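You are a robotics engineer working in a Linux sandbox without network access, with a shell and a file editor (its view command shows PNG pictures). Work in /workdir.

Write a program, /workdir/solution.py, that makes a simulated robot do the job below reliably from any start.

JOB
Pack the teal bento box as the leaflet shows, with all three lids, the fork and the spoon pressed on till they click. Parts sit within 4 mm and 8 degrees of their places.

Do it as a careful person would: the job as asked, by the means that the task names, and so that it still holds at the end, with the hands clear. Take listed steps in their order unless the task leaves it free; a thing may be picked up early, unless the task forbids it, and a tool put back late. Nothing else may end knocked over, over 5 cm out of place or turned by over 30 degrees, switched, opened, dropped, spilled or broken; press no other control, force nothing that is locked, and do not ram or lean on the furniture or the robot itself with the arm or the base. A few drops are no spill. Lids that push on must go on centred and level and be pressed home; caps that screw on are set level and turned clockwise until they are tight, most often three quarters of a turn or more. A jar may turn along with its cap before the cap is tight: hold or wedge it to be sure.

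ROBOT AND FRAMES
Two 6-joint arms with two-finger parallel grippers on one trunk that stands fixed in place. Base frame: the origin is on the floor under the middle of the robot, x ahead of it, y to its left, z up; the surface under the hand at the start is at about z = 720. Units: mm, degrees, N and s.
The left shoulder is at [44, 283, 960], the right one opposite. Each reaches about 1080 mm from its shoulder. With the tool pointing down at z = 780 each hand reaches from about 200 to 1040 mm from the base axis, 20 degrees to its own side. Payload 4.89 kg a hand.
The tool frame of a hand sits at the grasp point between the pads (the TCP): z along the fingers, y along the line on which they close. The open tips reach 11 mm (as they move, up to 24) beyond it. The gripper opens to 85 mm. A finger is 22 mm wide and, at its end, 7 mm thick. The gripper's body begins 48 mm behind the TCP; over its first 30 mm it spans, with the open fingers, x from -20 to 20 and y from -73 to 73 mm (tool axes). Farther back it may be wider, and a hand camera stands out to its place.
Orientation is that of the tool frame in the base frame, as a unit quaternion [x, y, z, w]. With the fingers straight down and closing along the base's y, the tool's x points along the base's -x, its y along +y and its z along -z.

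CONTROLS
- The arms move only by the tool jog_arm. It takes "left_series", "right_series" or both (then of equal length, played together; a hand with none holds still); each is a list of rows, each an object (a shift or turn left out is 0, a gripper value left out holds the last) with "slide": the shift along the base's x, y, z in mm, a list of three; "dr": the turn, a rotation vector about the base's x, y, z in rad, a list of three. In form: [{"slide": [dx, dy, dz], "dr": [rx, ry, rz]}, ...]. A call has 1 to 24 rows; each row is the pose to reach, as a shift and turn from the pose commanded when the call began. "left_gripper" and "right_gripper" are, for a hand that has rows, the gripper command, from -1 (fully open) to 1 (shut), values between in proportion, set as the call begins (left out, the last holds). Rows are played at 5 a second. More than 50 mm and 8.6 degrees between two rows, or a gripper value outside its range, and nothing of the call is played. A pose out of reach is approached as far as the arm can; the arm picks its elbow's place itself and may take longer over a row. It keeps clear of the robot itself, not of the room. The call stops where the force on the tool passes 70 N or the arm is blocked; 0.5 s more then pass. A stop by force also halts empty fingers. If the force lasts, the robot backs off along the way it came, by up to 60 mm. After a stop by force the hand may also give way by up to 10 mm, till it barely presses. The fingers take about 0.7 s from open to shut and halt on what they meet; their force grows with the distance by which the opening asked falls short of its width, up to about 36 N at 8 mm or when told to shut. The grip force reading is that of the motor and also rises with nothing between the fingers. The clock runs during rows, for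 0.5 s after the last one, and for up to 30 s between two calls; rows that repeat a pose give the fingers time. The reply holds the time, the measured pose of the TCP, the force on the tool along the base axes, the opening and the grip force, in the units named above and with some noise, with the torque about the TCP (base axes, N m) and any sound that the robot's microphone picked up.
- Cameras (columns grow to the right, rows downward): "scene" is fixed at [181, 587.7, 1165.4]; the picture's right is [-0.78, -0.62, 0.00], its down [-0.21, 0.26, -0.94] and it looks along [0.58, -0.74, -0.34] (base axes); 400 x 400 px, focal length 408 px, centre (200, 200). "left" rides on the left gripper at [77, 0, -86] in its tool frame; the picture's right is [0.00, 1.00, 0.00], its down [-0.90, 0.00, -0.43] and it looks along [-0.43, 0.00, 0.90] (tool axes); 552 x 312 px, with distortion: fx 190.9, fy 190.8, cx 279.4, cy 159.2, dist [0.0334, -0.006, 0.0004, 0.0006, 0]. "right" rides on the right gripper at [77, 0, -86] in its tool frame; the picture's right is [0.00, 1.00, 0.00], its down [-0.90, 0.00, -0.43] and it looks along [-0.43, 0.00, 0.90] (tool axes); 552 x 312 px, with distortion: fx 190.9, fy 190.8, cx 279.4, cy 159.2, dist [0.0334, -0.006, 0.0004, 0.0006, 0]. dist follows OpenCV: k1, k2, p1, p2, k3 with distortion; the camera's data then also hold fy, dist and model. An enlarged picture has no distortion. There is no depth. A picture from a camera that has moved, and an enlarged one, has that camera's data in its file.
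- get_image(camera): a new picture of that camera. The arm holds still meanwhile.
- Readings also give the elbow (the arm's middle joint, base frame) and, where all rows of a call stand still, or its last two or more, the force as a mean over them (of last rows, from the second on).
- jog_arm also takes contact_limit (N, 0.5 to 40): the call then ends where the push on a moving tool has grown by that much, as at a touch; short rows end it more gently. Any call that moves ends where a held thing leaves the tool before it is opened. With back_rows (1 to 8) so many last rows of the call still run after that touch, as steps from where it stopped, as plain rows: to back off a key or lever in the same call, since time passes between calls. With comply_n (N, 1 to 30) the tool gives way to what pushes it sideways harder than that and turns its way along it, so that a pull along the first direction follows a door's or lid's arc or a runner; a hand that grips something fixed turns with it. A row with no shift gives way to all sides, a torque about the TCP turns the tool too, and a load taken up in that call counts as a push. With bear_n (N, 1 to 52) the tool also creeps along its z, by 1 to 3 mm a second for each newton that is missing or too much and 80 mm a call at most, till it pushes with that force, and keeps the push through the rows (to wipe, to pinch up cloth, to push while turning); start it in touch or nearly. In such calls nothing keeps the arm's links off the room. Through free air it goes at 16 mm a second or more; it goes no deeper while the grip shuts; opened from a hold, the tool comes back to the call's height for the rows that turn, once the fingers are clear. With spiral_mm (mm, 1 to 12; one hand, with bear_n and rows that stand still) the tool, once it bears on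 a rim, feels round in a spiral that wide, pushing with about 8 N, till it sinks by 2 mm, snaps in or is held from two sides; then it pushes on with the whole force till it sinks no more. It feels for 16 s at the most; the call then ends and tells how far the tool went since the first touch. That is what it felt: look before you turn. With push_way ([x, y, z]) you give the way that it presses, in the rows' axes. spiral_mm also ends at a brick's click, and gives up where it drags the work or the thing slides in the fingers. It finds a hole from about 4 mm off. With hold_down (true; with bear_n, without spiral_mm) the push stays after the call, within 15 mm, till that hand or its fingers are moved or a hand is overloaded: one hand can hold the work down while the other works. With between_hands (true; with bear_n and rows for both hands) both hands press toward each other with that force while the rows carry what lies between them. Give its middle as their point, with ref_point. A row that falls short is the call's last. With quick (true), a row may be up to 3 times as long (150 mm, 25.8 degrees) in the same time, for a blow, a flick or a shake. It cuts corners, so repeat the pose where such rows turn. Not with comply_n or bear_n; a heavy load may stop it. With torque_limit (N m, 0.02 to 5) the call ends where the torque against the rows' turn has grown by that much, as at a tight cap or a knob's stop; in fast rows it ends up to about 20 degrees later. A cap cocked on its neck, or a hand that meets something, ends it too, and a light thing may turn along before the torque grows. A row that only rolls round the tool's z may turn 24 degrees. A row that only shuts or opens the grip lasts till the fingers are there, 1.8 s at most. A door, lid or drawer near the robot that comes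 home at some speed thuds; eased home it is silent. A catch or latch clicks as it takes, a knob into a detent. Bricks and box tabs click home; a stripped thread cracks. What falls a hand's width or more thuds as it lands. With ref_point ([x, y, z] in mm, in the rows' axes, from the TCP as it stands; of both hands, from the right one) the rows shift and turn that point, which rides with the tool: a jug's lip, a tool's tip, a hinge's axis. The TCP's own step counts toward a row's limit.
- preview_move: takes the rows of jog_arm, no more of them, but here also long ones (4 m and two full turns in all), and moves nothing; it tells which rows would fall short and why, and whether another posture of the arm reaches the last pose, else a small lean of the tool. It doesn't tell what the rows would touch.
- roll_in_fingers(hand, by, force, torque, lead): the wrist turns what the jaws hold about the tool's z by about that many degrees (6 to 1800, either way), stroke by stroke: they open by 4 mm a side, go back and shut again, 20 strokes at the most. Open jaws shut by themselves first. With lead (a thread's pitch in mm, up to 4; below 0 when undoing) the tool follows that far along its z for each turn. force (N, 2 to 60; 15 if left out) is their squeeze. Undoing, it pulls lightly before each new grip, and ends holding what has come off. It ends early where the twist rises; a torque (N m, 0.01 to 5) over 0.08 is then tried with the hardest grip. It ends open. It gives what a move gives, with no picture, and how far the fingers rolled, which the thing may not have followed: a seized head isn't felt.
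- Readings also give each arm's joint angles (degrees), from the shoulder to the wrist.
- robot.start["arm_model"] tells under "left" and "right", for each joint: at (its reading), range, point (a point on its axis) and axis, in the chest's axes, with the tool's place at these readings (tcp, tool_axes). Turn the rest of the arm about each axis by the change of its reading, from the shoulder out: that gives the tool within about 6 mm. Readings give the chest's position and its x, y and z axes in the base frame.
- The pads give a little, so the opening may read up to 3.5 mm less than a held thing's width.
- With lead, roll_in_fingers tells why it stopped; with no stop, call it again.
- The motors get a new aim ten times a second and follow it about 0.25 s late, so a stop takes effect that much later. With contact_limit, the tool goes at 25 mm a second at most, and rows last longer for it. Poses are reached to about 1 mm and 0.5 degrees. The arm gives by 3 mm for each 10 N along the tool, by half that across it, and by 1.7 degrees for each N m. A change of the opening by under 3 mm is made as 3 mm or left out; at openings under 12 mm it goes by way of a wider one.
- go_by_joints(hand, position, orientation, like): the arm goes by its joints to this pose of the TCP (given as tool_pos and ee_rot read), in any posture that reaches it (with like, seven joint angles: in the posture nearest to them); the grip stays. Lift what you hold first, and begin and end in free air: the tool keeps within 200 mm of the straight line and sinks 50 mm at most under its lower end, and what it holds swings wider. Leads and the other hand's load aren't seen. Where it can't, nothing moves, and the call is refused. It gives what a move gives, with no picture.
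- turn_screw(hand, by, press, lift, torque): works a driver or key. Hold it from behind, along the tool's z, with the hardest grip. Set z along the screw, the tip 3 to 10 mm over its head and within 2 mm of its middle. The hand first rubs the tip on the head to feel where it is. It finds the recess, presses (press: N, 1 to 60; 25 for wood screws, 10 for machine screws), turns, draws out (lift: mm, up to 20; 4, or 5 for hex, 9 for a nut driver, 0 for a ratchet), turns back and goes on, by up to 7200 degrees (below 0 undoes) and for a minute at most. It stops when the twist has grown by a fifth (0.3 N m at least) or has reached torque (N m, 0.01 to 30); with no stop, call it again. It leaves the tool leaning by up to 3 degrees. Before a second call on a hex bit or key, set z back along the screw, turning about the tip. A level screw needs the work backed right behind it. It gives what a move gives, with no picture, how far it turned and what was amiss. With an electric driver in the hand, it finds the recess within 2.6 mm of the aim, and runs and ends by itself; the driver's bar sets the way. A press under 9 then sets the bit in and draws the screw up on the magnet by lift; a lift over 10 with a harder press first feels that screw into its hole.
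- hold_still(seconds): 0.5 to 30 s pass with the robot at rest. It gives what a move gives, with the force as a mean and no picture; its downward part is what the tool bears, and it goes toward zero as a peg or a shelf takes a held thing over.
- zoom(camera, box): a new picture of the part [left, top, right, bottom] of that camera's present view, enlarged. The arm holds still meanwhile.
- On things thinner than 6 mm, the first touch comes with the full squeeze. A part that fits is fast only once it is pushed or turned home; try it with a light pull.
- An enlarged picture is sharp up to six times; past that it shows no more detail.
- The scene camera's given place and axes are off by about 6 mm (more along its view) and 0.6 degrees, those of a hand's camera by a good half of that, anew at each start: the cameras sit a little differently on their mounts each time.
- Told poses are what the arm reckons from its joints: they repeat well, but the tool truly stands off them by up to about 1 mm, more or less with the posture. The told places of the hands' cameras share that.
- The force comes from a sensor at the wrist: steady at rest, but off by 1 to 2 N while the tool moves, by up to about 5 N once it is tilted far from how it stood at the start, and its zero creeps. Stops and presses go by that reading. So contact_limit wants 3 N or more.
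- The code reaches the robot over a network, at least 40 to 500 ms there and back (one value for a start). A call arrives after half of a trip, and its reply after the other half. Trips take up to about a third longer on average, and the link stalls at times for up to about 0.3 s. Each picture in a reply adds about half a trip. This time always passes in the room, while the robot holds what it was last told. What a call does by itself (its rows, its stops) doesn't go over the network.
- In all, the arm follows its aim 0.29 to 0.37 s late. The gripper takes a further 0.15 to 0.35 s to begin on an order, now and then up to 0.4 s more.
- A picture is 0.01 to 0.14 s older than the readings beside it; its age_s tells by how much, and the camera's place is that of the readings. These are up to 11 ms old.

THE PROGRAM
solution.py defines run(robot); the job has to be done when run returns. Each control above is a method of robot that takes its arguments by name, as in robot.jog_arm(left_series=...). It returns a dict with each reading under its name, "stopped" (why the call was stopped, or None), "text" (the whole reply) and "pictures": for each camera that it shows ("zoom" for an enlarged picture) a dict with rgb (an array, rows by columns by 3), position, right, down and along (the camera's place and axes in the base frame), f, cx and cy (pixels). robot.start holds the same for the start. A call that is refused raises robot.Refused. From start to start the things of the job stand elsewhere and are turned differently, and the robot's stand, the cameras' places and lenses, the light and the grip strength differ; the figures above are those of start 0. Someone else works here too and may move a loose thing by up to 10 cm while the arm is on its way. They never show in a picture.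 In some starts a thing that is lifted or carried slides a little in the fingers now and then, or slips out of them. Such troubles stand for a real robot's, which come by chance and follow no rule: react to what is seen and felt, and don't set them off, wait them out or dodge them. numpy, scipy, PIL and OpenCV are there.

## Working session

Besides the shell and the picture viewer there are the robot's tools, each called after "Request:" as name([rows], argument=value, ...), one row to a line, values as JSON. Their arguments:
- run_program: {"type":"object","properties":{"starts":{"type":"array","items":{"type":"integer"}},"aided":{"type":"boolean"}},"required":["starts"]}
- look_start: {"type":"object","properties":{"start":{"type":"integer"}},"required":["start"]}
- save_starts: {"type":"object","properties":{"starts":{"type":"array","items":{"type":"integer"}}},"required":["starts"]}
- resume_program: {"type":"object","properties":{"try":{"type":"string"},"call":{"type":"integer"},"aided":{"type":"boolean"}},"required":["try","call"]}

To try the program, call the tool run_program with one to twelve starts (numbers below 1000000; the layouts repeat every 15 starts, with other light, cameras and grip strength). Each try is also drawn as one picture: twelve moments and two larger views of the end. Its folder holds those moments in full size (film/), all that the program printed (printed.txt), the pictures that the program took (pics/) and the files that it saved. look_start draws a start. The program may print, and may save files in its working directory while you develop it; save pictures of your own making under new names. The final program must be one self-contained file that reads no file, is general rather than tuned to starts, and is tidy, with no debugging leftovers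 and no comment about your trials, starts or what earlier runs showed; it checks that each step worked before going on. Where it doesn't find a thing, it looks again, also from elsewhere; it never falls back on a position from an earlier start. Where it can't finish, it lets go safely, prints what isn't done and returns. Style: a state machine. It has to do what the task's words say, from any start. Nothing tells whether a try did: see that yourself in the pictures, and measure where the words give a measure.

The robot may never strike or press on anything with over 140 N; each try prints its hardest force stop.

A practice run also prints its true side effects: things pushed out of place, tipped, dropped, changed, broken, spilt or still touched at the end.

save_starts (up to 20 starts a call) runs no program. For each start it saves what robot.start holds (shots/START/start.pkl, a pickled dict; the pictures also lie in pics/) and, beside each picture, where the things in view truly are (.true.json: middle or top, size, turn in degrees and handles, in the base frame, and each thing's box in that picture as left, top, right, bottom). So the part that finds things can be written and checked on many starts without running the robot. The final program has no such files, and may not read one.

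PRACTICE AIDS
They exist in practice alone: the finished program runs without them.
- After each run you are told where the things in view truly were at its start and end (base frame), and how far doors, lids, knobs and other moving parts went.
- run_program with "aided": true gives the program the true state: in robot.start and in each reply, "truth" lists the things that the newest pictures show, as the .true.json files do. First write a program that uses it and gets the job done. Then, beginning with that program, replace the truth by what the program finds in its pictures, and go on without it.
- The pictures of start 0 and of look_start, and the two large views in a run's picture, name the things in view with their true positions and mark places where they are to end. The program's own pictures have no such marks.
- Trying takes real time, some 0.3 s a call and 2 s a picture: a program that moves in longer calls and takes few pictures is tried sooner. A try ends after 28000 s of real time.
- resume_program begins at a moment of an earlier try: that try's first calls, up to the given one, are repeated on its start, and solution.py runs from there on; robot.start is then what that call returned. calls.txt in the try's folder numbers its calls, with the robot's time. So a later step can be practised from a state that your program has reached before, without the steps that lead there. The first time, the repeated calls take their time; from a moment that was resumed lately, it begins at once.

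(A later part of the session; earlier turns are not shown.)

```bash
cd /workdir; for s in 202 209 217; do echo "--- $s"; grep -nE "=====|!!|INJECT|PUSH|SLIDE|examined" runs/028_start$s/log.txt | cut -c1-170 | tail -32; done
```

```text
--- 202
9:  51 ===== right divider try 1 L cost 10.3   w 3 room 13.1 tilt 32 32 [915.7 230.8 746.7]
16:  59   INJECT divider f 0.53 [906.   31.3 806.3] box [  9.8 160.9  77.7]
17:  60   !! Blocked('injected: the held thing left the tool')
27:  90   examined divider judge [904.7 -12.2 745.5] lean 4 TRUE green box divider [905.0, -12.0, 747.0] 6 -90.0
34: 100 ===== right divider try 3 R cost 17.3   w 3 room 0.9 tilt 16 16 [905.4 -12.2 746.1]
40: 105   !! Blocked('the fingers did not get hold of the divider')
50: 134   examined divider judge [905.2  -1.1 743. ] lean 32 TRUE green box divider [906.0, -1.0, 744.0] 34 -90.0
58: 154   examined divider judge [916.6 264.9 746.6] lean 0 TRUE green box divider [917.0, 265.0, 747.0] 0 -90.0
61: 154 ===== right divider try 6 L cost 10.1   w 3 room 14.0 tilt 32 32 [916.6 264.9 746.6]
79: 171   SLIDE R cost 1.5 way [ -0.2 -27.1   0. ] at [-77.5  -0.   65.2]
91: 197   examined divider judge [905.5  -0.9 743.4] lean 32 TRUE green box divider [906.0, -1.0, 744.0] 34 -90.0
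93: 197 ===== left divider try 3 L cost 14.2   w 3 room 3.4 tilt 36 16 [905.5  -0.9 743.4]
110: 224   SLIDE R cost 1.5 way [ 0.5 24.8 -0. ] at [-77.5  -0.   65.2]
119: 238 ===== pepper pot try 1 R cost 13.0   w 47 room 14.0 tilt 32 32 [977.5  65.8 742.3]
139: 262 ===== tofu pot try 1 L cost 10.1 staged  w 47 room 14.0 tilt 25 24 [1005.7  170.2  741.9]
157: 281 ===== tofu pot try 2 R cost 4.9   w 47 room 14.0 tilt 0 0 [741.8  -7.6 743.2]
162: 285   INJECT tofu pot f 0.52 [ 821.2 -139.4  802.9] box [-75.8  -9.8  73.8]
163: 286   !! Blocked('injected: the held thing left the tool')
172: 317   examined tofu pot judge [ 844.2 -141.8  751.2] lean 0 TRUE tofu spread pot [844.0, -142.0, 751.0] 2 -39.0
187: 354   examined tofu pot judge [ 844.2 -141.8  751.2] lean 0 TRUE tofu spread pot [844.0, -142.0, 751.0] 2 -39.0
199: 380   examined tofu pot judge [ 844.3 -141.8  751.2] lean 0 TRUE tofu spread pot [844.0, -142.0, 751.0] 2 -39.0
209: 409   examined tofu pot judge [ 844.3 -141.9  751.2] lean 0 TRUE tofu spread pot [844.0, -142.0, 751.0] 2 -39.0
219: 437   examined tofu pot judge [ 844.4 -141.8  751.2] lean 0 TRUE tofu spread pot [844.0, -142.0, 751.0] 2 -39.0
228: 466   examined tofu pot judge [ 844.2 -141.8  751.2] lean 0 TRUE tofu spread pot [844.0, -142.0, 751.0] 2 -39.0
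237: 492   examined tofu pot judge [ 844.2 -141.8  751.2] lean 0 TRUE tofu spread pot [844.0, -142.0, 751.0] 2 -39.0
--- 209
9:  46 ===== right divider try 1 L cost 2.6   w 3 room 12.9 tilt 1 0 [815.7 382.9 746.5]
17:  54   INJECT divider f 0.65 [802.5 103.  807. ] box [ 5.6 82.1 78. ]
18:  55   !! Blocked('injected: the held thing left the tool')
29:  84   examined divider judge [805.7 139.  746.6] lean 4 TRUE green box divider [806.0, 138.0, 747.0] 7 -89.0
37:  92 ===== right divider try 3 L cost 30.7   w 3 room 0.4 tilt 9 8 [805.7 139.  746.6]
43:  97   !! Blocked('the fingers did not get hold of the divider')
52: 126   examined divider survey [ 953.5 -166.9  804.6] lean 0 TRUE green bento lid [829.0, -260.0, 746.0] 0 -90.0
59: 153   examined divider survey [ 951.5 -150.9  804.6] lean 0 TRUE green bento lid [829.0, -260.0, 746.0] 0 -90.0
67: 179   examined divider judge [805.5 140.3 747. ] lean 0 TRUE green box divider [806.0, 139.0, 747.0] 0 -90.0
75: 187 ===== right divider try 7 L cost 9.0   w 3 room 2.0 tilt 0 0 [805.5 140.3 747. ]
96: 213   examined divider survey [796.5 -13.9 747.8] lean 2 TRUE green box divider [796.0, 5.0, 730.0] 90 -91.0
104: 240   examined divider survey [786.8   8.2 740. ] lean 1 TRUE green box divider [796.0, 5.0, 730.0] 90 -91.0
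111: 267   examined divider survey [ 793.5 -348.9  742.6] lean 0 TRUE green bento lid [829.0, -260.0, 746.0] 0 -90.0
118: 294   examined divider survey [ 838.6 -378.2  721.7] lean 4 TRUE green bento lid [829.0, -260.0, 746.0] 0 -90.0
125: 319   examined divider judge [796.3   6.3 729.2] lean 90 TRUE green box divider [796.0, 5.0, 730.0] 90 -91.0
141: 353   examined divider survey [ 900.8 -303.5  740.1] lean 2 TRUE green bento lid [829.0, -260.0, 746.0] 0 -90.0
149: 382   examined divider survey [ 775.5 -322.9  759.6] lean 0 TRUE green bento lid [829.0, -260.0, 746.0] 0 -90.0
156: 408   examined divider survey [ 908.8 -306.1  720.6] lean 5 TRUE green bento lid [829.0, -260.0, 746.0] 0 -90.0
--- 217
9:  51 ===== right divider try 1 L cost 10.3   w 3 room 12.7 tilt 31 32 [917.5 230.2 747.6]
16:  59   INJECT divider f 0.05 [917.1 229.4 776.5] box [ 20.  359.6  47.5]
17:  60   !! Blocked('injected: the held thing left the tool')
29:  89   examined divider judge [917.4 228.1 746.6] lean 8 TRUE green box divider [917.0, 228.0, 747.0] 8 -90.0
34: 101 ===== right divider try 3 L cost 10.4   w 3 room 14.0 tilt 33 32 [917.4 228.1 746.6]
53: 128 ===== left divider try 1 L cost 6.0   w 3 room 14.0 tilt 24 24 [918.2 266.5 748.9]
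60: 136   INJECT divider f 0.25 [916.7 265.1 807. ] box [ 19.5 395.2  78. ]
61: 137   !! Blocked('injected: the held thing left the tool')
72: 169   examined divider judge [916.2 221.  740. ] lean 52 TRUE green box divider [916.0, 221.0, 740.0] 56 -90.0
80: 181 ===== left divider try 3 L cost 2.7 staged  w 47.5 room 14.0 tilt 2 0 [877.5 167.6 745.7]
100: 199 ===== left divider try 4 L cost 5.0 staged  w 47 room 14.0 tilt 25 24 [1007.9  169.5  742.6]
121: 219 ===== left divider try 5 L cost 2.5 staged  w 47.5 room 14.0 tilt 0 0 [801.3 207.4 747. ]
131: 227   !! Blocked('stopped in row 2 (left hand): the held thing left the tool; the commanded pose is now the measured one')
150: 251 ===== left divider try 6 L cost 2.5 staged  w 47.5 room 14.0 tilt 0 0 [800.9 207.2 747. ]
168: 265 ===== left divider try 7 L cost 2.5 staged  w 47.5 room 14.0 tilt 0 0 [801.1 207.5 747. ]
187: 279 ===== left divider try 8 L cost 2.5 staged  w 47.5 room 14.0 tilt 0 0 [801.8 206.7 747. ]
206: 293 ===== left divider try 9 L cost 2.5 staged  w 47.5 room 14.0 tilt 0 0 [801.7 207.1 747. ]
224: 307 ===== left divider try 10 L cost 2.5 staged  w 47.5 room 14.0 tilt 0 0 [800.7 207.1 747. ]
243: 322 ===== left divider try 11 L cost 2.5 staged  w 47.5 room 14.0 tilt 0 0 [801.3 207.4 747. ]
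262: 336 ===== left divider try 12 L cost 2.5 staged  w 47.5 room 14.0 tilt 0 0 [800.1 207.2 747. ]
280: 350 ===== left divider try 13 L cost 2.5 staged  w 47.5 room 14.0 tilt 0 0 [800.7 207.2 747. ]
299: 364 ===== left divider try 14 L cost 2.5 staged  w 47.5 room 14.0 tilt 0 0 [801.3 207.5 747. ]
318: 378 ===== left divider try 15 L cost 2.5 staged  w 47.5 room 14.0 tilt 0 0 [801.  207.7 747. ]
```

```bash
cd /workdir; cat src/h_task.py
```

```text
# ---------------------------------------------------------------------------------------------
# The job
# ---------------------------------------------------------------------------------------------

@dataclass(eq=False)
class Step:
    """One part's place, given in the frame of the box or of the part of the `base` step.

    The part meets its seat `entry` mm above its place, and the jaws let go of it `short` mm above
    it. If it is then too high or has yet to click, the shut fingers press on its `spot` with `force`.
    """
    name: str
    kind: Kind
    offset: np.ndarray
    entry: float
    base: "Step" = None
    short: float = 0.0
    spot: tuple = None
    force: float = 15.0
    clicks: bool = False
    thing: Thing = None
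    clicked: bool = False
    tries: int = 0
    fumbles: int = 0
    pushes: int = 0


def leaflet_steps():
    """The steps in the leaflet's order. The back of the box is +x, and its left is +y."""
    def seated(name, kind, x, y):
        return Step(name, kind, shift(x * SEAT_X, y * SEAT_Y, FLOOR), 5)

    dividers = [Step(name + " divider", DIVIDER, shift(0, y * SLOT_Y, FLOOR), 36, spot=(0, 0, 36))
                for name, y in (("right", -1), ("left", 1))]
    pots = [seated("pepper pot", PEPPER_POT, 1, -1), seated("tofu pot", TOFU_POT, -1, -1)]
    lids = [Step(one.name + "'s lid", POT_LID, shift(z=22), 6.5, one, 0, (0, 0, 9.5), 35, True) for one in pots]
    cups = [seated("carrot cup", CARROT_CUP, 1, 0), seated("broccoli cup", BROCCOLI_CUP, -1, 0)]
    wraps = [seated("back wrap", WRAP, 1, 1), seated("front wrap", WRAP, -1, 1)]
    picks = [Step(one.name + "'s pick", PICK, shift(z=4.2), 21, one, 8, (0, 0, 35), 5) for one in wraps]
    lid = Step("big lid", BIG_LID, shift(z=42.7) @ turn("z", 90), 5.5, None, 0, (0, 0, 35), 38, True)
    ice = Step("ice pack", ICE_PACK, shift(0, -TRAY_Y, 11), 6, lid)
    cutlery = [Step(kind.name, kind, shift(-1, y, 15), 10, lid, 0, (14, 0, 9.2), 35, True)
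               for kind, y in ((FORK, FORK_Y), (SPOON, SPOON_Y))]
    return dividers + pots + lids + cups + wraps + picks + [lid, ice] + cutlery


SEARCH_ORDER = (BIG_LID, ICE_PACK, POT_LID, SPOON, CARROT_CUP, BROCCOLI_CUP, FORK, PEPPER_POT, TOFU_POT, DIVIDER,
                WRAP, PICK)
SURVEY_TARGETS = ((70, 110), (50, 340), (-160, 340), (-160, 110))
SURVEY_EYES = ((0, 0, 390), (-120, 60, 330), (40, -110, 330), (-60, -40, 460))
# Where a part that does not enter its seat is tried next: along the pads, and the way they close.
RETRY_SHIFTS = ((0, 0), (0, 0), (0, 1.2), (0, -1.2), (1.3, 0.5), (-1.3, -0.5), (-0.5, 2.2), (0.5, -2.2))
PICK_RETRY_SHIFTS = ((0, 0), (1.5, 0), (-1.5, 0), (0, 1.3), (0, -1.3))
# From this cost on a part counts as hemmed in.
HARD = 20
# How far from its place the box may be slid for a while.
SLIDES = (25, 45, 70)
MOST_TRIES, MOST_SETBACKS, MOST_SLIDES, MOST_TROUBLES = 24, 9, 10, 60


class Packer:
    """The state machine. Each state is a method that returns the next state, or None at the end.

    choose, plan, sight, grasp, carry, set_down, release, check, judge and press put one part in its place.
    survey, examine, make_room, push, slide_box, hand_over, put_aside and recover deal with parts gone astray.
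    inspect looks over the box before it is shut, at the end and whenever something has been `upset`.
    """

    def __init__(self, robot):
        self.robot = robot
        self.hands = {side: Hand(robot, name) for side, name in ((1, "left"), (-1, "right"))}
        self.hand = self.hands[-1]
        self.steps, self.things = leaflet_steps(), []
        self.blanks = {kind: [] for kind in SEARCH_ORDER}
        self.box = self.step = self.thing = self.move = self.examined = None
        self.surveys = self.troubles = self.setbacks = self.misses = self.presses = self.slides = 0
        self.inspected = self.upset = False
        self.chance = np.random.default_rng(0)

    def run(self):
        state = self.seek_box
        while state is not None and self.troubles < MOST_TROUBLES + 5:
            try:
                state = state()
            except Exception as trouble:
                print("Trouble:", trouble)
                self.troubles += 1
                state = self.recover
            for hand in self.hands.values():
                if hand.heard_click and self.step:
                    self.step.clicked = True
                hand.heard_click = False
        undone = [step.name for step in self.steps if step.thing is None]
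        print("Not done: " + ", ".join(undone) if undone else "The box is packed.")

    # What the states share

    def terrain(self, *without):
        return Terrain(self.hand.board, self.box, [thing for thing in self.things if thing not in without])

    def others_than(self, thing):
        return [other for other in self.things if other is not thing and not other.vague]

    def next_step(self):
        return next((step for step in self.steps if step.thing is None), None)

    def home_of(self, step):
        return (step.base.thing.pose if step.base else self.box) @ step.offset

    def levels(self):
        """The heights that loose things rest on: the table, the board and the cutlery rests."""
        return [self.hand.board[2, 3] + level for level in (TABLE_Z - BOARD_Z, 0, 8)]

    def over_box(self, thing):
        return bool(np.all(np.abs(apply(inverse(self.box), thing.middle)[:2]) < (85, 120)))

    def retry_shifts(self):
        return PICK_RETRY_SHIFTS if self.thing.kind is PICK else RETRY_SHIFTS

    def wanted(self):
        """The parts to be moved next: those that lie loose in or on the box, else those that the step calls for."""
        loose = [thing for thing in self.things if not thing.packed]
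        return [thing for thing in loose if self.over_box(thing)] or [thing for thing in loose if thing.kind is self.step.kind]

    def box_top(self):
        """The big lid once it is on, else the box itself."""
        return next((thing for thing in self.things if thing.packed and thing.kind is BIG_LID), Thing(OPEN_BOX, self.box))

    def box_astray(self):
        return apart(self.box, self.hand.board) > 15

    def box_stands_at(self, pose):
        """Takes the box to stand at the pose, and what is packed to have gone along with it."""
        pose = shift(*pose[:2, 3], self.box[2, 3]) @ turn("z", heading(pose))
        change, self.box = pose @ inverse(self.box), pose
        for thing in self.things:
            if thing.packed:
                thing.pose = change @ thing.pose
        return change

    def follow_box(self, views):
        """Finds out whether the box has been pushed, and returns the change. Once it is shut, its lid tells."""
        lid = self.box_top()
        if lid.kind is OPEN_BOX:
            return self.box_stands_at(measure_box(self.box, views))
        found = fit(BIG_LID.outline, lid.pose, views, (8, 8, 0, 0, 0, 4), 8)
        return self.box_stands_at(found.pose @ inverse(lid.pose) @ self.box if found.match > 0.55 else self.box)

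    def follow(self, thing, views):
        """Finds out whether a loose thing has been nudged."""
        terrain = self.terrain(thing, self.thing)
        found = fit(thing.kind.outline, thing.pose, views, (10, 10, 0, 0, 0, 10), 12, terrain)
        if found.match > 0.6 and found.shown > 0.5:
            thing.pose = found.pose

    def errors_of(self, thing, step):
        """How far the thing is beside and above the step's place, and how far it is turned from it."""
        home = self.home_of(step)
        off = apply(inverse(home), thing.middle) - thing.kind.middle
        turned = min(np.linalg.norm(turn_between(pose, thing.pose)) for pose in alike(thing.kind, [home]))
        return math.hypot(*off[:2]), off[2], lean(thing.pose) if thing.kind.turns is ROUND else math.degrees(turned)

    def unpack(self, thing):
        """Counts the thing, and what sits on it, as loose again and in need of a new look."""
        for step in self.steps:
            if step.thing and (step.thing is thing or step.base and step.base.thing is None):
                step.thing.packed, step.thing.vague, step.thing = False, True, None

    def park(self, hand):
        home = shift(430, 450 * hand.side, 1030) @ DOWN
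        if distance(hand.pose, home) > 20:
            hand.travel(home, self.terrain())

    def reckon_for(self, hand):
        """Makes that hand the working one, and tells all poses as its joints would."""
        change, self.hand = hand.board @ inverse(self.hand.board), hand
        self.box = change @ self.box
        for thing in self.things:
            thing.pose = change @ thing.pose
        for move in filter(None, (self.move, self.move and self.move.onward)):
            move.place = change @ move.place

    def use(self, side):
        """Goes on with that side's hand, the other being out of its way."""
        self.park(self.hands[-side])
        self.reckon_for(self.hands[side])

    def look_over(self, tool, points, terrain, opening=None, sides=(1, 0)):
        """Pictures of the points from over the tool pose (0) and from a little to its side (1)."""
        hand, views = self.hand, []
        inward = np.sign(tool[:3, 1] @ (SHOULDER * (1, hand.side, 1) - tool[:3, 3]))
        away = (50 * inward * tool[:3, 1] - 25 * tool[:3, 0]) * (1, 1, 0) + 20 * UP
        for share in sides:
            over = hand.above(shift(*(share * away)) @ tool, terrain, opening or hand.width)
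            hand.travel(over if hand.held else hand.drawn_back(over, points), terrain, opening)
            views.append(hand.look_at(np.vstack([points, apply(hand.pose, hand.load)])))
        return views

    def look_around(self, spot, radius):
        """Pictures from four sides of all within the radius of the spot, by an empty hand."""
        self.use(-self.hand.side if self.hand.held else 1 if spot[1] > -40 else -1)
        terrain, views = self.terrain(), []
        for x, y in ((-1, -1), (-1, 1), (1, 1), (1, -1)):
            self.hand.peer(spot + (165 + radius / 2) * np.array([0.3 * x, 0.3 * y, 1]), spot, terrain)
            views.append(self.hand.look_at(spot + np.vstack([circle(radius, -15), circle(radius, 15)])))
        return views

    def begin(self, thing, move):
        """Takes a planned move in hand."""
        self.thing, self.move, thing.vague = thing, move, False
        self.setbacks = self.misses = self.presses = 0
        self.use(move.side)
        return self.grasp if thing is self.examined else self.sight

    # Getting to know the table

    def seek_box(self):
        for hand in self.hands.values():
            hand.slide(shift(430, 450 * hand.side, 1030) @ DOWN, 40, opening=FULLY_OPEN)
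        for x, y in product((640, 520, 740), (-80, 150, -300)):
            self.hand.slide(self.hand.within_reach(shift(x, y, 1080) @ DOWN, 20), 40)
            box = find_box(self.hand.picture(60, 60, 500, 309))
            if box is not None:
                self.box = self.hands[1].board = self.hands[-1].board = box
                return self.calibrate_cameras
        print("The teal box is not in sight.")
        return None

    def calibrate_cameras(self):
        for side in (-1, 1):
            self.use(side)
            hand, terrain, views = self.hand, self.terrain(), []
            for (x, y, z), roll, opening in (((-90, 0, 290), 0, 85), ((0, 90, 300), -80, 70), ((-60, 30, 420), 0, 55),
                                             ((-40, -60, 290), 80, 40), ((30, 20, 330), 155, 25)):
                hand.peer(self.box[:3, 3] + (x, y * side, z), self.box[:3, 3] + 40 * UP, terrain, roll * side, opening)
                views.append(hand.picture(130, 80, 430, 250))
            mount, found = calibrate(views, self.box)
            if found.match < 0.6:
                raise Blocked("the box's outline does not fit the pictures")
            hand.mount, hand.board, self.box = mount, found.pose, found.pose
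        return self.survey

    def survey(self):
        """Looks over the whole table for the loose parts, each time from other places."""
        views = []
        for side in (self.hand.side, -self.hand.side):
            self.use(side)
            hand, terrain = self.hand, self.terrain()
            for x, y in SURVEY_TARGETS:
                target = apply(hand.board, (x, y * side, 0))
                hand.peer(target + np.multiply(SURVEY_EYES[self.surveys % len(SURVEY_EYES)], (1, side, 1)), target, terrain)
                views.append(hand.picture(135, 78, 425, 242))
        self.follow_box(views)
        known = [thing for thing in self.others_than(None) if thing.packed or still_there(thing, views, self.terrain(thing))]
        table = TableMap(views, self.hand.board, self.box, known)
        needed = [step.kind for step in self.steps]
        for kind in SEARCH_ORDER:
            if table.count(kind) < needed.count(kind):
                table.find(kind, needed.count(kind) - table.count(kind))
        for kind in SEARCH_ORDER:
            if table.count(kind) < needed.count(kind) and not table.guess(kind, self.blanks[kind]):
                self.blanks[kind].clear()
        for thing in table.things if self.surveys else ():
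            same = [old for old in self.things if old.kind is thing.kind and np.linalg.norm(old.middle - thing.middle) < 7]
            thing.pose, thing.vague = (same[0].pose, same[0].vague) if same else (thing.pose, True)
        self.things, self.surveys = table.things, self.surveys + 1
        return self.choose

    def examine(self):
        """Finds out how a part lies that has been moved or has fallen."""
        thing = self.thing
        views = self.look_around(thing.middle, thing.kind.radius + 35)
        others = self.others_than(thing)
        for other in others:
            if not other.packed and np.linalg.norm(other.middle - thing.middle) < thing.kind.radius + 35:
                self.follow(other, views)
        views = [without_lookalikes(view, thing.kind, others, True) for view in views]
        homes = [self.home_of(self.step)] if thing.kind is self.step.kind else []
        hints = [home for home in homes if np.linalg.norm(apply(home, thing.kind.middle) - thing.middle) < 25]
        found = search_pose(thing.kind, thing.middle, views, Terrain(self.hand.board, self.box, others), self.levels(), hints)
        if found is None:
            self.blanks[thing.kind].append(thing.middle)
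            self.things.remove(thing)
            return self.survey
        thing.pose, thing.vague, thing.afar, self.examined, self.presses = found.pose, False, False, thing, 0
        return self.judge

    def inspect(self):
        """Makes sure that what has been packed is still in its place, and the box too, unless it hems a part in there."""
        views = self.look_around(self.box[:3, 3] + 35 * UP, 135)
        self.follow_box(views)
        for step in self.steps:
            if step.thing and not still_there(step.thing, views, self.terrain(step.thing)):
                self.unpack(step.thing)
        self.inspected, self.upset = True, False
< truncated lines 298-406 >
... its seat."""
        hand, step, kind, staged = self.hand, self.step, self.thing.kind, self.move.staged
        terrain = self.terrain(self.thing)
        tool, shifts = self.move.place @ inverse(hand.held.pose), self.retry_shifts()
        along, across = shifts[self.misses % len(shifts)]
        tool = shift(*(along * np.cross(tool[:3, 1], UP) + across * tool[:3, 1])[:2]) @ tool
        hand.travel(hand.above(tool, terrain, hand.width), terrain)
        if kind is DIVIDER and not staged:
            tool = self.thread_in(tool)
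        elif hand.feel_to(shift(z=3 if staged else 3 + step.entry - step.short) @ tool) > (8 if staged else 3):
            raise Blocked("the " + kind.name + " met something on its way down")
        gently = staged or kind.give or kind is PICK
        high = hand.push_down(tool, 5 if gently else 8, not gently)
        if high > min(0.75 * (step.entry - step.short), 4 if kind is PICK else np.inf) and not (staged or hand.heard_click):
            self.misses += 1
            raise Blocked("the " + kind.name + " did not enter its seat")
        return self.release

    def thread_in(self, tool):
        """A divider is nearly as long as the box is wide: it passes the rim askew and is then turned square."""
        hand, held, free, length = self.hand, self.hand.held.pose, self.hand.force, self.move.place[:3, 0]
        square = shift(z=RIM - FLOOR - 4) @ tool
        askew = max((square @ held @ turn("z", about) @ inverse(held) for about in (22, -22)),
                    key=lambda pose: min(spare_reach(hand.side, pose), ROLL_LIMIT - abs(roll_of(hand.side, pose))))
        hand.slide(shift(z=9) @ askew)
        if hand.feel_to(askew) > 3:
            raise Blocked("the divider met something on its way down")
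        hand.play(rows_between(askew, square, 9) + [square])
        push = (hand.force - free) @ length
        return shift(*(0.7 * np.sign(push) * (abs(push) > 1.5) * length)) @ shift(*(hand.pose - square)[:2, 3]) @ tool

    def release(self):
        hand, thing = self.hand, self.thing
        thing.pose = hand.pose @ hand.held.pose
        room = rate_poses(hand.side, hand.pose[None], self.move.width + LEAVING_GAP, self.terrain(thing))[1][0]
        hand.let_go(jaw_opening(self.move.width + LEAVING_GAP + max(room, 0)))
        hand.rise(HOVER)
        return self.check

    def check(self):
        """Measures the part where it was let go."""
        hand, thing = self.hand, self.thing
        views = self.look_over(shift(z=-HOVER) @ hand.pose, apply(thing.pose, 1.2 * thing.kind.shell), self.terrain(),
                               jaw_opening(thing.kind.rests[0].holds[0].width + 36), (0, 1))
        levels = self.levels() if self.move and self.move.staged else [self.home_of(self.step)[2, 3]]
        found = measure(thing.kind, thing.pose, views, self.terrain(thing), levels)
        if not believable(thing.kind, found, views, self.terrain(thing)):
            thing.vague = True
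            return self.examine
        thing.pose, self.examined = found.pose, thing
        return self.judge

    def judge(self):
        """Decides from the part's measured pose whether it is home, is to be pressed or is to be taken up again."""
        thing, step = self.thing, self.step
        if thing.kind is not step.kind:
            return self.choose
        aside, high, turned = self.errors_of(thing, step)
        if thing.kind is BIG_LID and step.clicked and abs(high) < 3.5 and turned < 45 and lean(thing.pose) < 3:
            self.box_stands_at(thing.pose @ inverse(step.offset))
            aside = turned = 0
        if step.clicks and step.clicked:
            home = aside < 8 and abs(high) < 6 and turned < 10
        else:
            home = math.hypot(aside, high) < 3.2 and high < 2.5 and turned < 5
            home &= not step.clicks or (self.presses == 2 and step.tries > 4)
        if home:
            step.thing, thing.packed = thing, True
            self.upset |= aside > 1.5 and not (step.base or self.inspected)
        elif step.spot and self.presses < 2 and aside < 3 and -4 < high < step.entry + 2 and turned < 10:
            return self.press
        elif self.over_box(thing):
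            self.upset = not self.inspected
        return self.choose

    def press(self):
        """Presses the part home with the shut fingers."""
        thing, step = self.thing, self.step
        depth = max(self.errors_of(thing, step)[1], 0)
        for side in (self.hand.side, -self.hand.side):
            self.use(side)
            tool = plan_press(apply(thing.pose, step.spot) - depth * UP, side, self.terrain(thing))
            if tool is not None:
                hand, self.presses, self.inspected = self.hand, self.presses + 1, False
                self.move = self.examined = None
                hand.travel(hand.above(shift(z=depth) @ tool, self.terrain(), 0), self.terrain(), 0)
                hand.feel_to(shift(z=depth + 3) @ tool)
                thing.pose = shift(z=np.clip(hand.push_down(tool, step.force), 0, depth) - depth) @ thing.pose
                hand.rise(HOVER)
                return self.check
        return self.choose

    # Putting things right

    def hand_over(self):
        """The other hand takes the part over, coming in along its own fingers."""
        giver, taker, thing, move = self.hand, self.hands[-self.hand.side], self.thing, self.move
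        terrain, opening = self.terrain(thing), jaw_opening(move.onward.width + PASSING_GAP)
        giver.travel(move.place @ inverse(giver.held.pose), terrain)
        thing.pose = giver.pose @ giver.held.pose
        self.reckon_for(taker)
        try:
            tool = thing.pose @ move.onward.grasp
            taker.travel(tool @ shift(z=-100), terrain, opening)
            taker.slide(tool @ shift(z=-30))
            taken = taker.feel_to(tool) < 3 and taker.take(thing, move.onward)
        finally:
            if taker.held:
                self.move, idle, opening = move.onward, giver, jaw_opening(move.width + PASSING_GAP)
            else:
                self.reckon_for(giver)
                idle = taker
            idle.let_go(opening)
            idle.slide(idle.pose @ shift(z=-100))
            self.park(idle)
        if not taken:
            raise Blocked("the other hand did not get hold of the " + thing.kind.name)
        return self.carry

    def make_room(self):
        """Frees a part that is hard to get at: the box or the neighbours in its way are moved, or it is pushed."""
        thing, step, terrain = self.thing, self.step, self.terrain(self.thing)
        cost = taking_cost(thing.kind, thing.pose, terrain)
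        easier = min(cost - 3, HARD)
        if thing in self.beside_box(self.box, 45):
            places = [shift(*way) @ self.hand.board for far in SLIDES for way in circle(far, 0, 8)]
            costs = [self.cost_with_box_at(place, thing) if self.clear_for_box(place) else np.inf for place in places]
            for index in np.argsort(costs + np.repeat(SLIDES, 8) / 8):
                if costs[index] < easier and self.plan_box(places[index]):
                    return self.slide_box
        blocking = self.in_the_way(easier)
        push = None if blocking else plan_push(thing.kind, thing.pose, terrain, self.terrain(), self.chance)
        if push and push.cost < easier and step.pushes < 2 + step.fumbles:
            self.move = push
            return self.push
        for other in blocking or ([] if self.move else self.neighbours(25)):
            move = plan_aside(other.kind, other.pose, self.terrain(other))
            if move:
                self.unpack(other)
                return self.begin(other, move)
        push = push or plan_push(thing.kind, thing.pose, terrain, self.terrain(), self.chance)
        if self.move and not (push and step.fumbles > 2 + 2 * step.pushes):
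            return self.begin(thing, self.move)
        self.move, thing.vague = push, push is None
        return self.push if push else self.survey

    def neighbours(self, reach):
        """The things within reach of the part that can be moved, the nearest first."""
        thing = self.thing
        fast = [step.base.thing for step in self.steps if step.base and step.thing]
        fast += [step.thing for step in self.steps if step.clicks or step.kind is DIVIDER]
        gaps = {other: cdist(apply(thing.pose, thing.kind.skin), apply(other.pose, other.kind.skin)).min()
                for other in self.others_than(thing) if other not in fast and (self.over_box(thing) or not other.packed)}
        return sorted((other for other in gaps if gaps[other] < reach), key=gaps.get)

    def in_the_way(self, easier):
        """The neighbours without which it costs less than `easier` to take the part."""
        def cost_without(others):
            return taking_cost(self.thing.kind, self.thing.pose, self.terrain(self.thing, *others))

        near = self.neighbours(60)
        for other in near[::-1]:
            rest = [one for one in near if one is not other]
            near = rest if cost_without(rest) < easier else near
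        return near if cost_without(near) < easier else []

    def beside_box(self, place, reach):
        """The loose things outside the box that it would come within reach of at the place."""
        return [thing for thing in self.things if not thing.packed and not self.over_box(thing) and np.any(np.all(
            np.abs(apply(inverse(place) @ thing.pose, thing.kind.skin)[:, :2]) < OPEN_BOX.points[:, :2].max(axis=0) + reach, axis=1))]

    def cost_with_box_at(self, place, thing):
        others = [Thing(other.kind, place @ inverse(self.box) @ other.pose) if other.packed else other
                  for other in self.things if other is not thing]
        return taking_cost(thing.kind, thing.pose, Terrain(self.hand.board, place, others))

    def clear_for_box(self, place):
        """Whether the box would stay on the board at the place, and meet no loose thing or fixture there."""
        x, y, _ = apply(inverse(self.hand.board), place[:3, 3])
        return self.slides < MOST_SLIDES and -50 < x < 42 and abs(y) < 90 and not self.beside_box(place, 5)

    def plan_box(self, place):
        """Plans the move that slides the box to the place; tells whether there is one."""
        top = self.box_top()
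        terrain = Terrain(self.hand.board, shift(z=-RIM) @ self.box, [thing for thing in self.things if thing is not top])
        move = self.clear_for_box(place) and plan_slide(top, place @ inverse(self.box) @ top.pose, terrain)
        self.move = move or self.move
        return bool(move)

    def slide_box(self):
        """Takes the box by a wall or by its lid's handle and slides it along the board."""
        self.use(self.move.side)
        hand, move, top = self.hand, self.move, self.box_top()
        opening = jaw_opening(move.width + TAKING_GAP + move.room)
        self.slides, self.examined = self.slides + 1, None
        for thing in self.beside_box(self.box, 6):
            thing.vague = True
        try:
            if hand.come_down(top.pose @ move.grasp, self.terrain(), opening) and hand.take(top, move):
                start = hand.pose
                hand.slide(move.place @ inverse(top.pose) @ start, 4.0, contact_limit=20)
                self.box_stands_at(hand.pose @ inverse(start) @ self.box)
        finally:
            hand.let_go(opening)
        hand.rise(HOVER)
        return self.inspect

    def push(self):
        """Comes down beside the part with the shut fingers and pushes it along."""
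        self.use(self.move.side)
        hand, thing, terrain = self.hand, self.thing, self.terrain()
        tool, way = thing.pose @ self.move.grasp, (self.move.place - thing.pose)[:3, 3]
        self.step.pushes += 1
        self.examined, self.inspected, self.upset, thing.vague = None, False, True, True
        hand.travel(hand.above(tool, terrain, 0), terrain, 0)
        if hand.feel_to(shift(z=-self.move.sink) @ tool) < 3 + self.move.sink:
            start = hand.pose
            hand.play(rows_between(start, shift(*way) @ start, 12), contact_limit=8)
            thing.pose = shift(*(max(distance(start, hand.pose) - RUN_UP / 2, 0) * unit(way))) @ thing.pose
            hand.slide(shift(*(-3 * unit(way))) @ hand.pose)
        hand.rise(HOVER)
        return self.examine

    def put_aside(self):
        """Brings the held part to a free spot, so that it can be taken anew."""
        hand, kind, terrain = self.hand, self.thing.kind, self.terrain(self.thing)
        as_held = [replace(self.move, cost=0, grasp=inverse(hand.held.pose), staged=True, onward=None)]
        for pose in [rest.pose for rest in kind.rests] + [hand.pose @ hand.held.pose]:
            spots = staging_places(kind, pose, terrain)
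            move = spots and plan_setting(as_held, alike(kind, spots), terrain)
            if move:
                self.move = move
                return self.carry
        hand.feel_to(shift(z=-120) @ hand.pose)
        return self.release

    def still_held(self):
        """Whether the hand has its part. A soft one is pinched too lightly to be felt for sure, so it is looked for."""
        hand, held = self.hand, self.hand.held
        if held is None or hand.grips(held.kind, self.move.width):
            return held is not None
        if not held.kind.give:
            return False
        view = hand.look_at(apply(hand.pose, hand.load))
        return measure_held(held.kind, held.pose, self.move.width, view, self.others_than(self.thing)).match > 0.55

    def recover(self):
        """Draws the hand back. What it still holds is tried again; else the table is surveyed anew."""
        if not all(hand.mount.any() for hand in self.hands.values()):
            return self.seek_box if self.troubles < 8 else None
        self.upset = True
        if self.hands[-self.hand.side].held:
            self.hand.rise(HOVER)
            self.use(-self.hand.side)
        hand = self.hand
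        hand.play([hand.pose] * 2)
        self.setbacks += 1
        if hand.held and self.setbacks > MOST_SETBACKS + 4:
            hand.feel_to(shift(z=-120) @ hand.pose)
            return self.release
        hand.rise(HOVER / 2 if hand.held else HOVER)
        if self.still_held():
            hopeful = self.misses < len(self.retry_shifts()) and self.setbacks < MOST_SETBACKS and self.troubles < MOST_TROUBLES
            return self.put_aside if not hopeful else self.realign if self.misses and not self.move.staged else self.carry
        if hand.held:
            hand.let_go(jaw_opening(self.move.width + TAKING_GAP + 4))
        if self.thing in self.things and not self.thing.packed:
            self.things.remove(self.thing)
        return self.survey if self.troubles < MOST_TROUBLES else self.finish

    def finish(self):
        for hand in self.hands.values():
            self.park(hand)
        return None


def run(robot):
    Packer(robot).run()
```

```bash
cd /workdir; sed -n 296,408p src/h_task.py
```

```text
                self.unpack(step.thing)
        self.inspected, self.upset = True, False
        home = self.hand.board
        if self.box_astray() and not any(
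                thing.vague or self.cost_with_box_at(home, thing) > self.cost_with_box_at(self.box, thing) + 3
                for thing in self.beside_box(home, 45)) and self.plan_box(home):
            return self.slide_box
        pending = self.step and self.step is self.next_step() and self.examined and self.examined is self.thing
        return self.judge if pending else self.choose

    def realign(self):
        """Has the free hand see whether a part that did not enter its seat has pushed the box."""
        views = self.look_around(self.box[:3, 3] + 35 * UP, 135)
        self.move.place = self.follow_box(views) @ self.move.place
        self.use(self.move.side)
        return self.carry

    # Packing one part

    def choose(self):
        """Takes the next step in hand, and sees to it that all is known that it needs."""
        step = self.step = self.next_step()
        if step is None:
            return self.finish if self.inspected else self.inspect
        if step.tries >= MOST_TRIES or self.troubles >= MOST_TROUBLES:
            return self.finish
        wanted = self.wanted()
        self.thing = max(wanted, key=lambda thing: (thing.vague, thing.kind is step.kind), default=None)
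        due = self.upset or not self.inspected and (step.kind is BIG_LID or self.box_astray())
        if wanted and not self.thing.vague and due:
            return self.inspect
        step.tries += 1
        return self.survey if not wanted else self.examine if self.thing.vague else self.plan

    def plan(self):
        """Picks the part, the hand and the grasp. A part that cannot go to its place is first brought into the open."""
        step, wanted = self.step, self.wanted()
        place = self.home_of(step) @ shift(z=step.short)
        moves = {thing: plan_move(thing.kind, thing.pose, place, self.terrain(thing))
                 for thing in wanted if thing.kind is step.kind}
        if not any(moves.values()):
            moves = {thing: plan_aside(thing.kind, thing.pose, self.terrain(thing)) for thing in wanted
                     if self.over_box(thing) or room_around(thing.kind, thing.pose, self.terrain(thing)).min() < 40}
        self.move = cheapest(moves.values())
        if self.move:
            self.thing = next(thing for thing in moves if moves[thing] is self.move)
        easy = self.move and self.move.room > 1.5 and not step.fumbles
        if self.thing.afar and not (easy and self.move.cost < HARD):
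            return self.examine
        return self.begin(self.thing, self.move) if easy else self.make_room

    def sight(self):
        """Measures the part from close by."""
        thing, move = self.thing, self.move
        views = self.look_over(thing.pose @ move.grasp, apply(thing.pose, 1.2 * thing.kind.shell), self.terrain(),
                               jaw_opening(move.width + 36))
        terrain = self.terrain(thing)
        found = measure(thing.kind, thing.pose, views, terrain, self.levels())
        if not believable(thing.kind, found, views, terrain):
            self.things.remove(thing)
            return self.survey
        if wrong_way_up(thing.kind, found.pose, views):
            return self.examine
        before, thing.pose, thing.afar = thing.pose @ move.grasp, found.pose, False
        cost, room = rate_poses(move.side, np.array([before, thing.pose @ move.grasp]), move.width + TAKING_GAP, terrain)
        move.room, self.examined = room[1], thing
        return self.grasp if cost[1] < cost[0] + 6 else self.choose

    def grasp(self):
        hand, thing, move = self.hand, self.thing, self.move
        tool, opening = thing.pose @ move.grasp, jaw_opening(move.width + TAKING_GAP + move.room)
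        self.examined, self.inspected, self.step.clicked = None, False, False
        if not (hand.come_down(tool, self.terrain(), opening, move.sink) and hand.take(thing, move)):
            self.step.fumbles += 1
            raise Blocked("the fingers did not get hold of the " + thing.kind.name)
        if self.over_box(thing):
            hand.rise(70)
        return self.carry

    def carry(self):
        """Brings the part over its place, and measures both it and what it goes onto."""
        hand, thing, move, held = self.hand, self.thing, self.move, self.hand.held
        terrain = self.terrain(thing)
        for side in (0, 1):
            view, = self.look_over(move.place @ inverse(held.pose), apply(move.place, 1.3 * thing.kind.shell), terrain, sides=(side,))
            found = measure_held(thing.kind, held.pose, move.width, view, self.others_than(thing))
            if found.match > (0.5 if side else 0.7):
                held.pose = found.pose
                break
        if found.match < 0.3 and not hand.grips(thing.kind, move.width):
            raise Blocked("the " + thing.kind.name + " is no longer in the hand")
        if move.onward:
            return self.hand_over
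        base = self.step.base and self.step.base.thing
        if base and base.kind is not BIG_LID and not move.staged:
            for solid in thing.kind.solids:
                view.hide(apply(view.tool @ held.pose, solid), 2.0)
            found = fit(base.kind.outline, base.pose, [view], (1, 1, 0, 0, 0, 0.3), 2.4, self.terrain(thing, base))
            if found.match > 0.6 and found.shown > 0.2:
                move.place, base.pose = found.pose @ inverse(base.pose) @ move.place, found.pose
        as_held = [replace(move, cost=0, grasp=inverse(held.pose))]
        setting = plan_setting(as_held, [move.place], terrain) or plan_setting(as_held, alike(thing.kind, [move.place]), terrain)
        slip = move.grasp @ held.pose
        if setting is None and (np.linalg.norm(apply(slip, thing.kind.middle) - thing.kind.middle) > 6 or lean(slip) > 8):
            self.setbacks += 3
            raise Blocked("the " + thing.kind.name + " has slid too far in the fingers")
        self.move = setting or move
        return self.set_down

    def set_down(self):
        """Lowers the part into its seat."""
        hand, step, kind, staged = self.hand, self.step, self.thing.kind, self.move.staged
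        terrain = self.terrain(self.thing)
```

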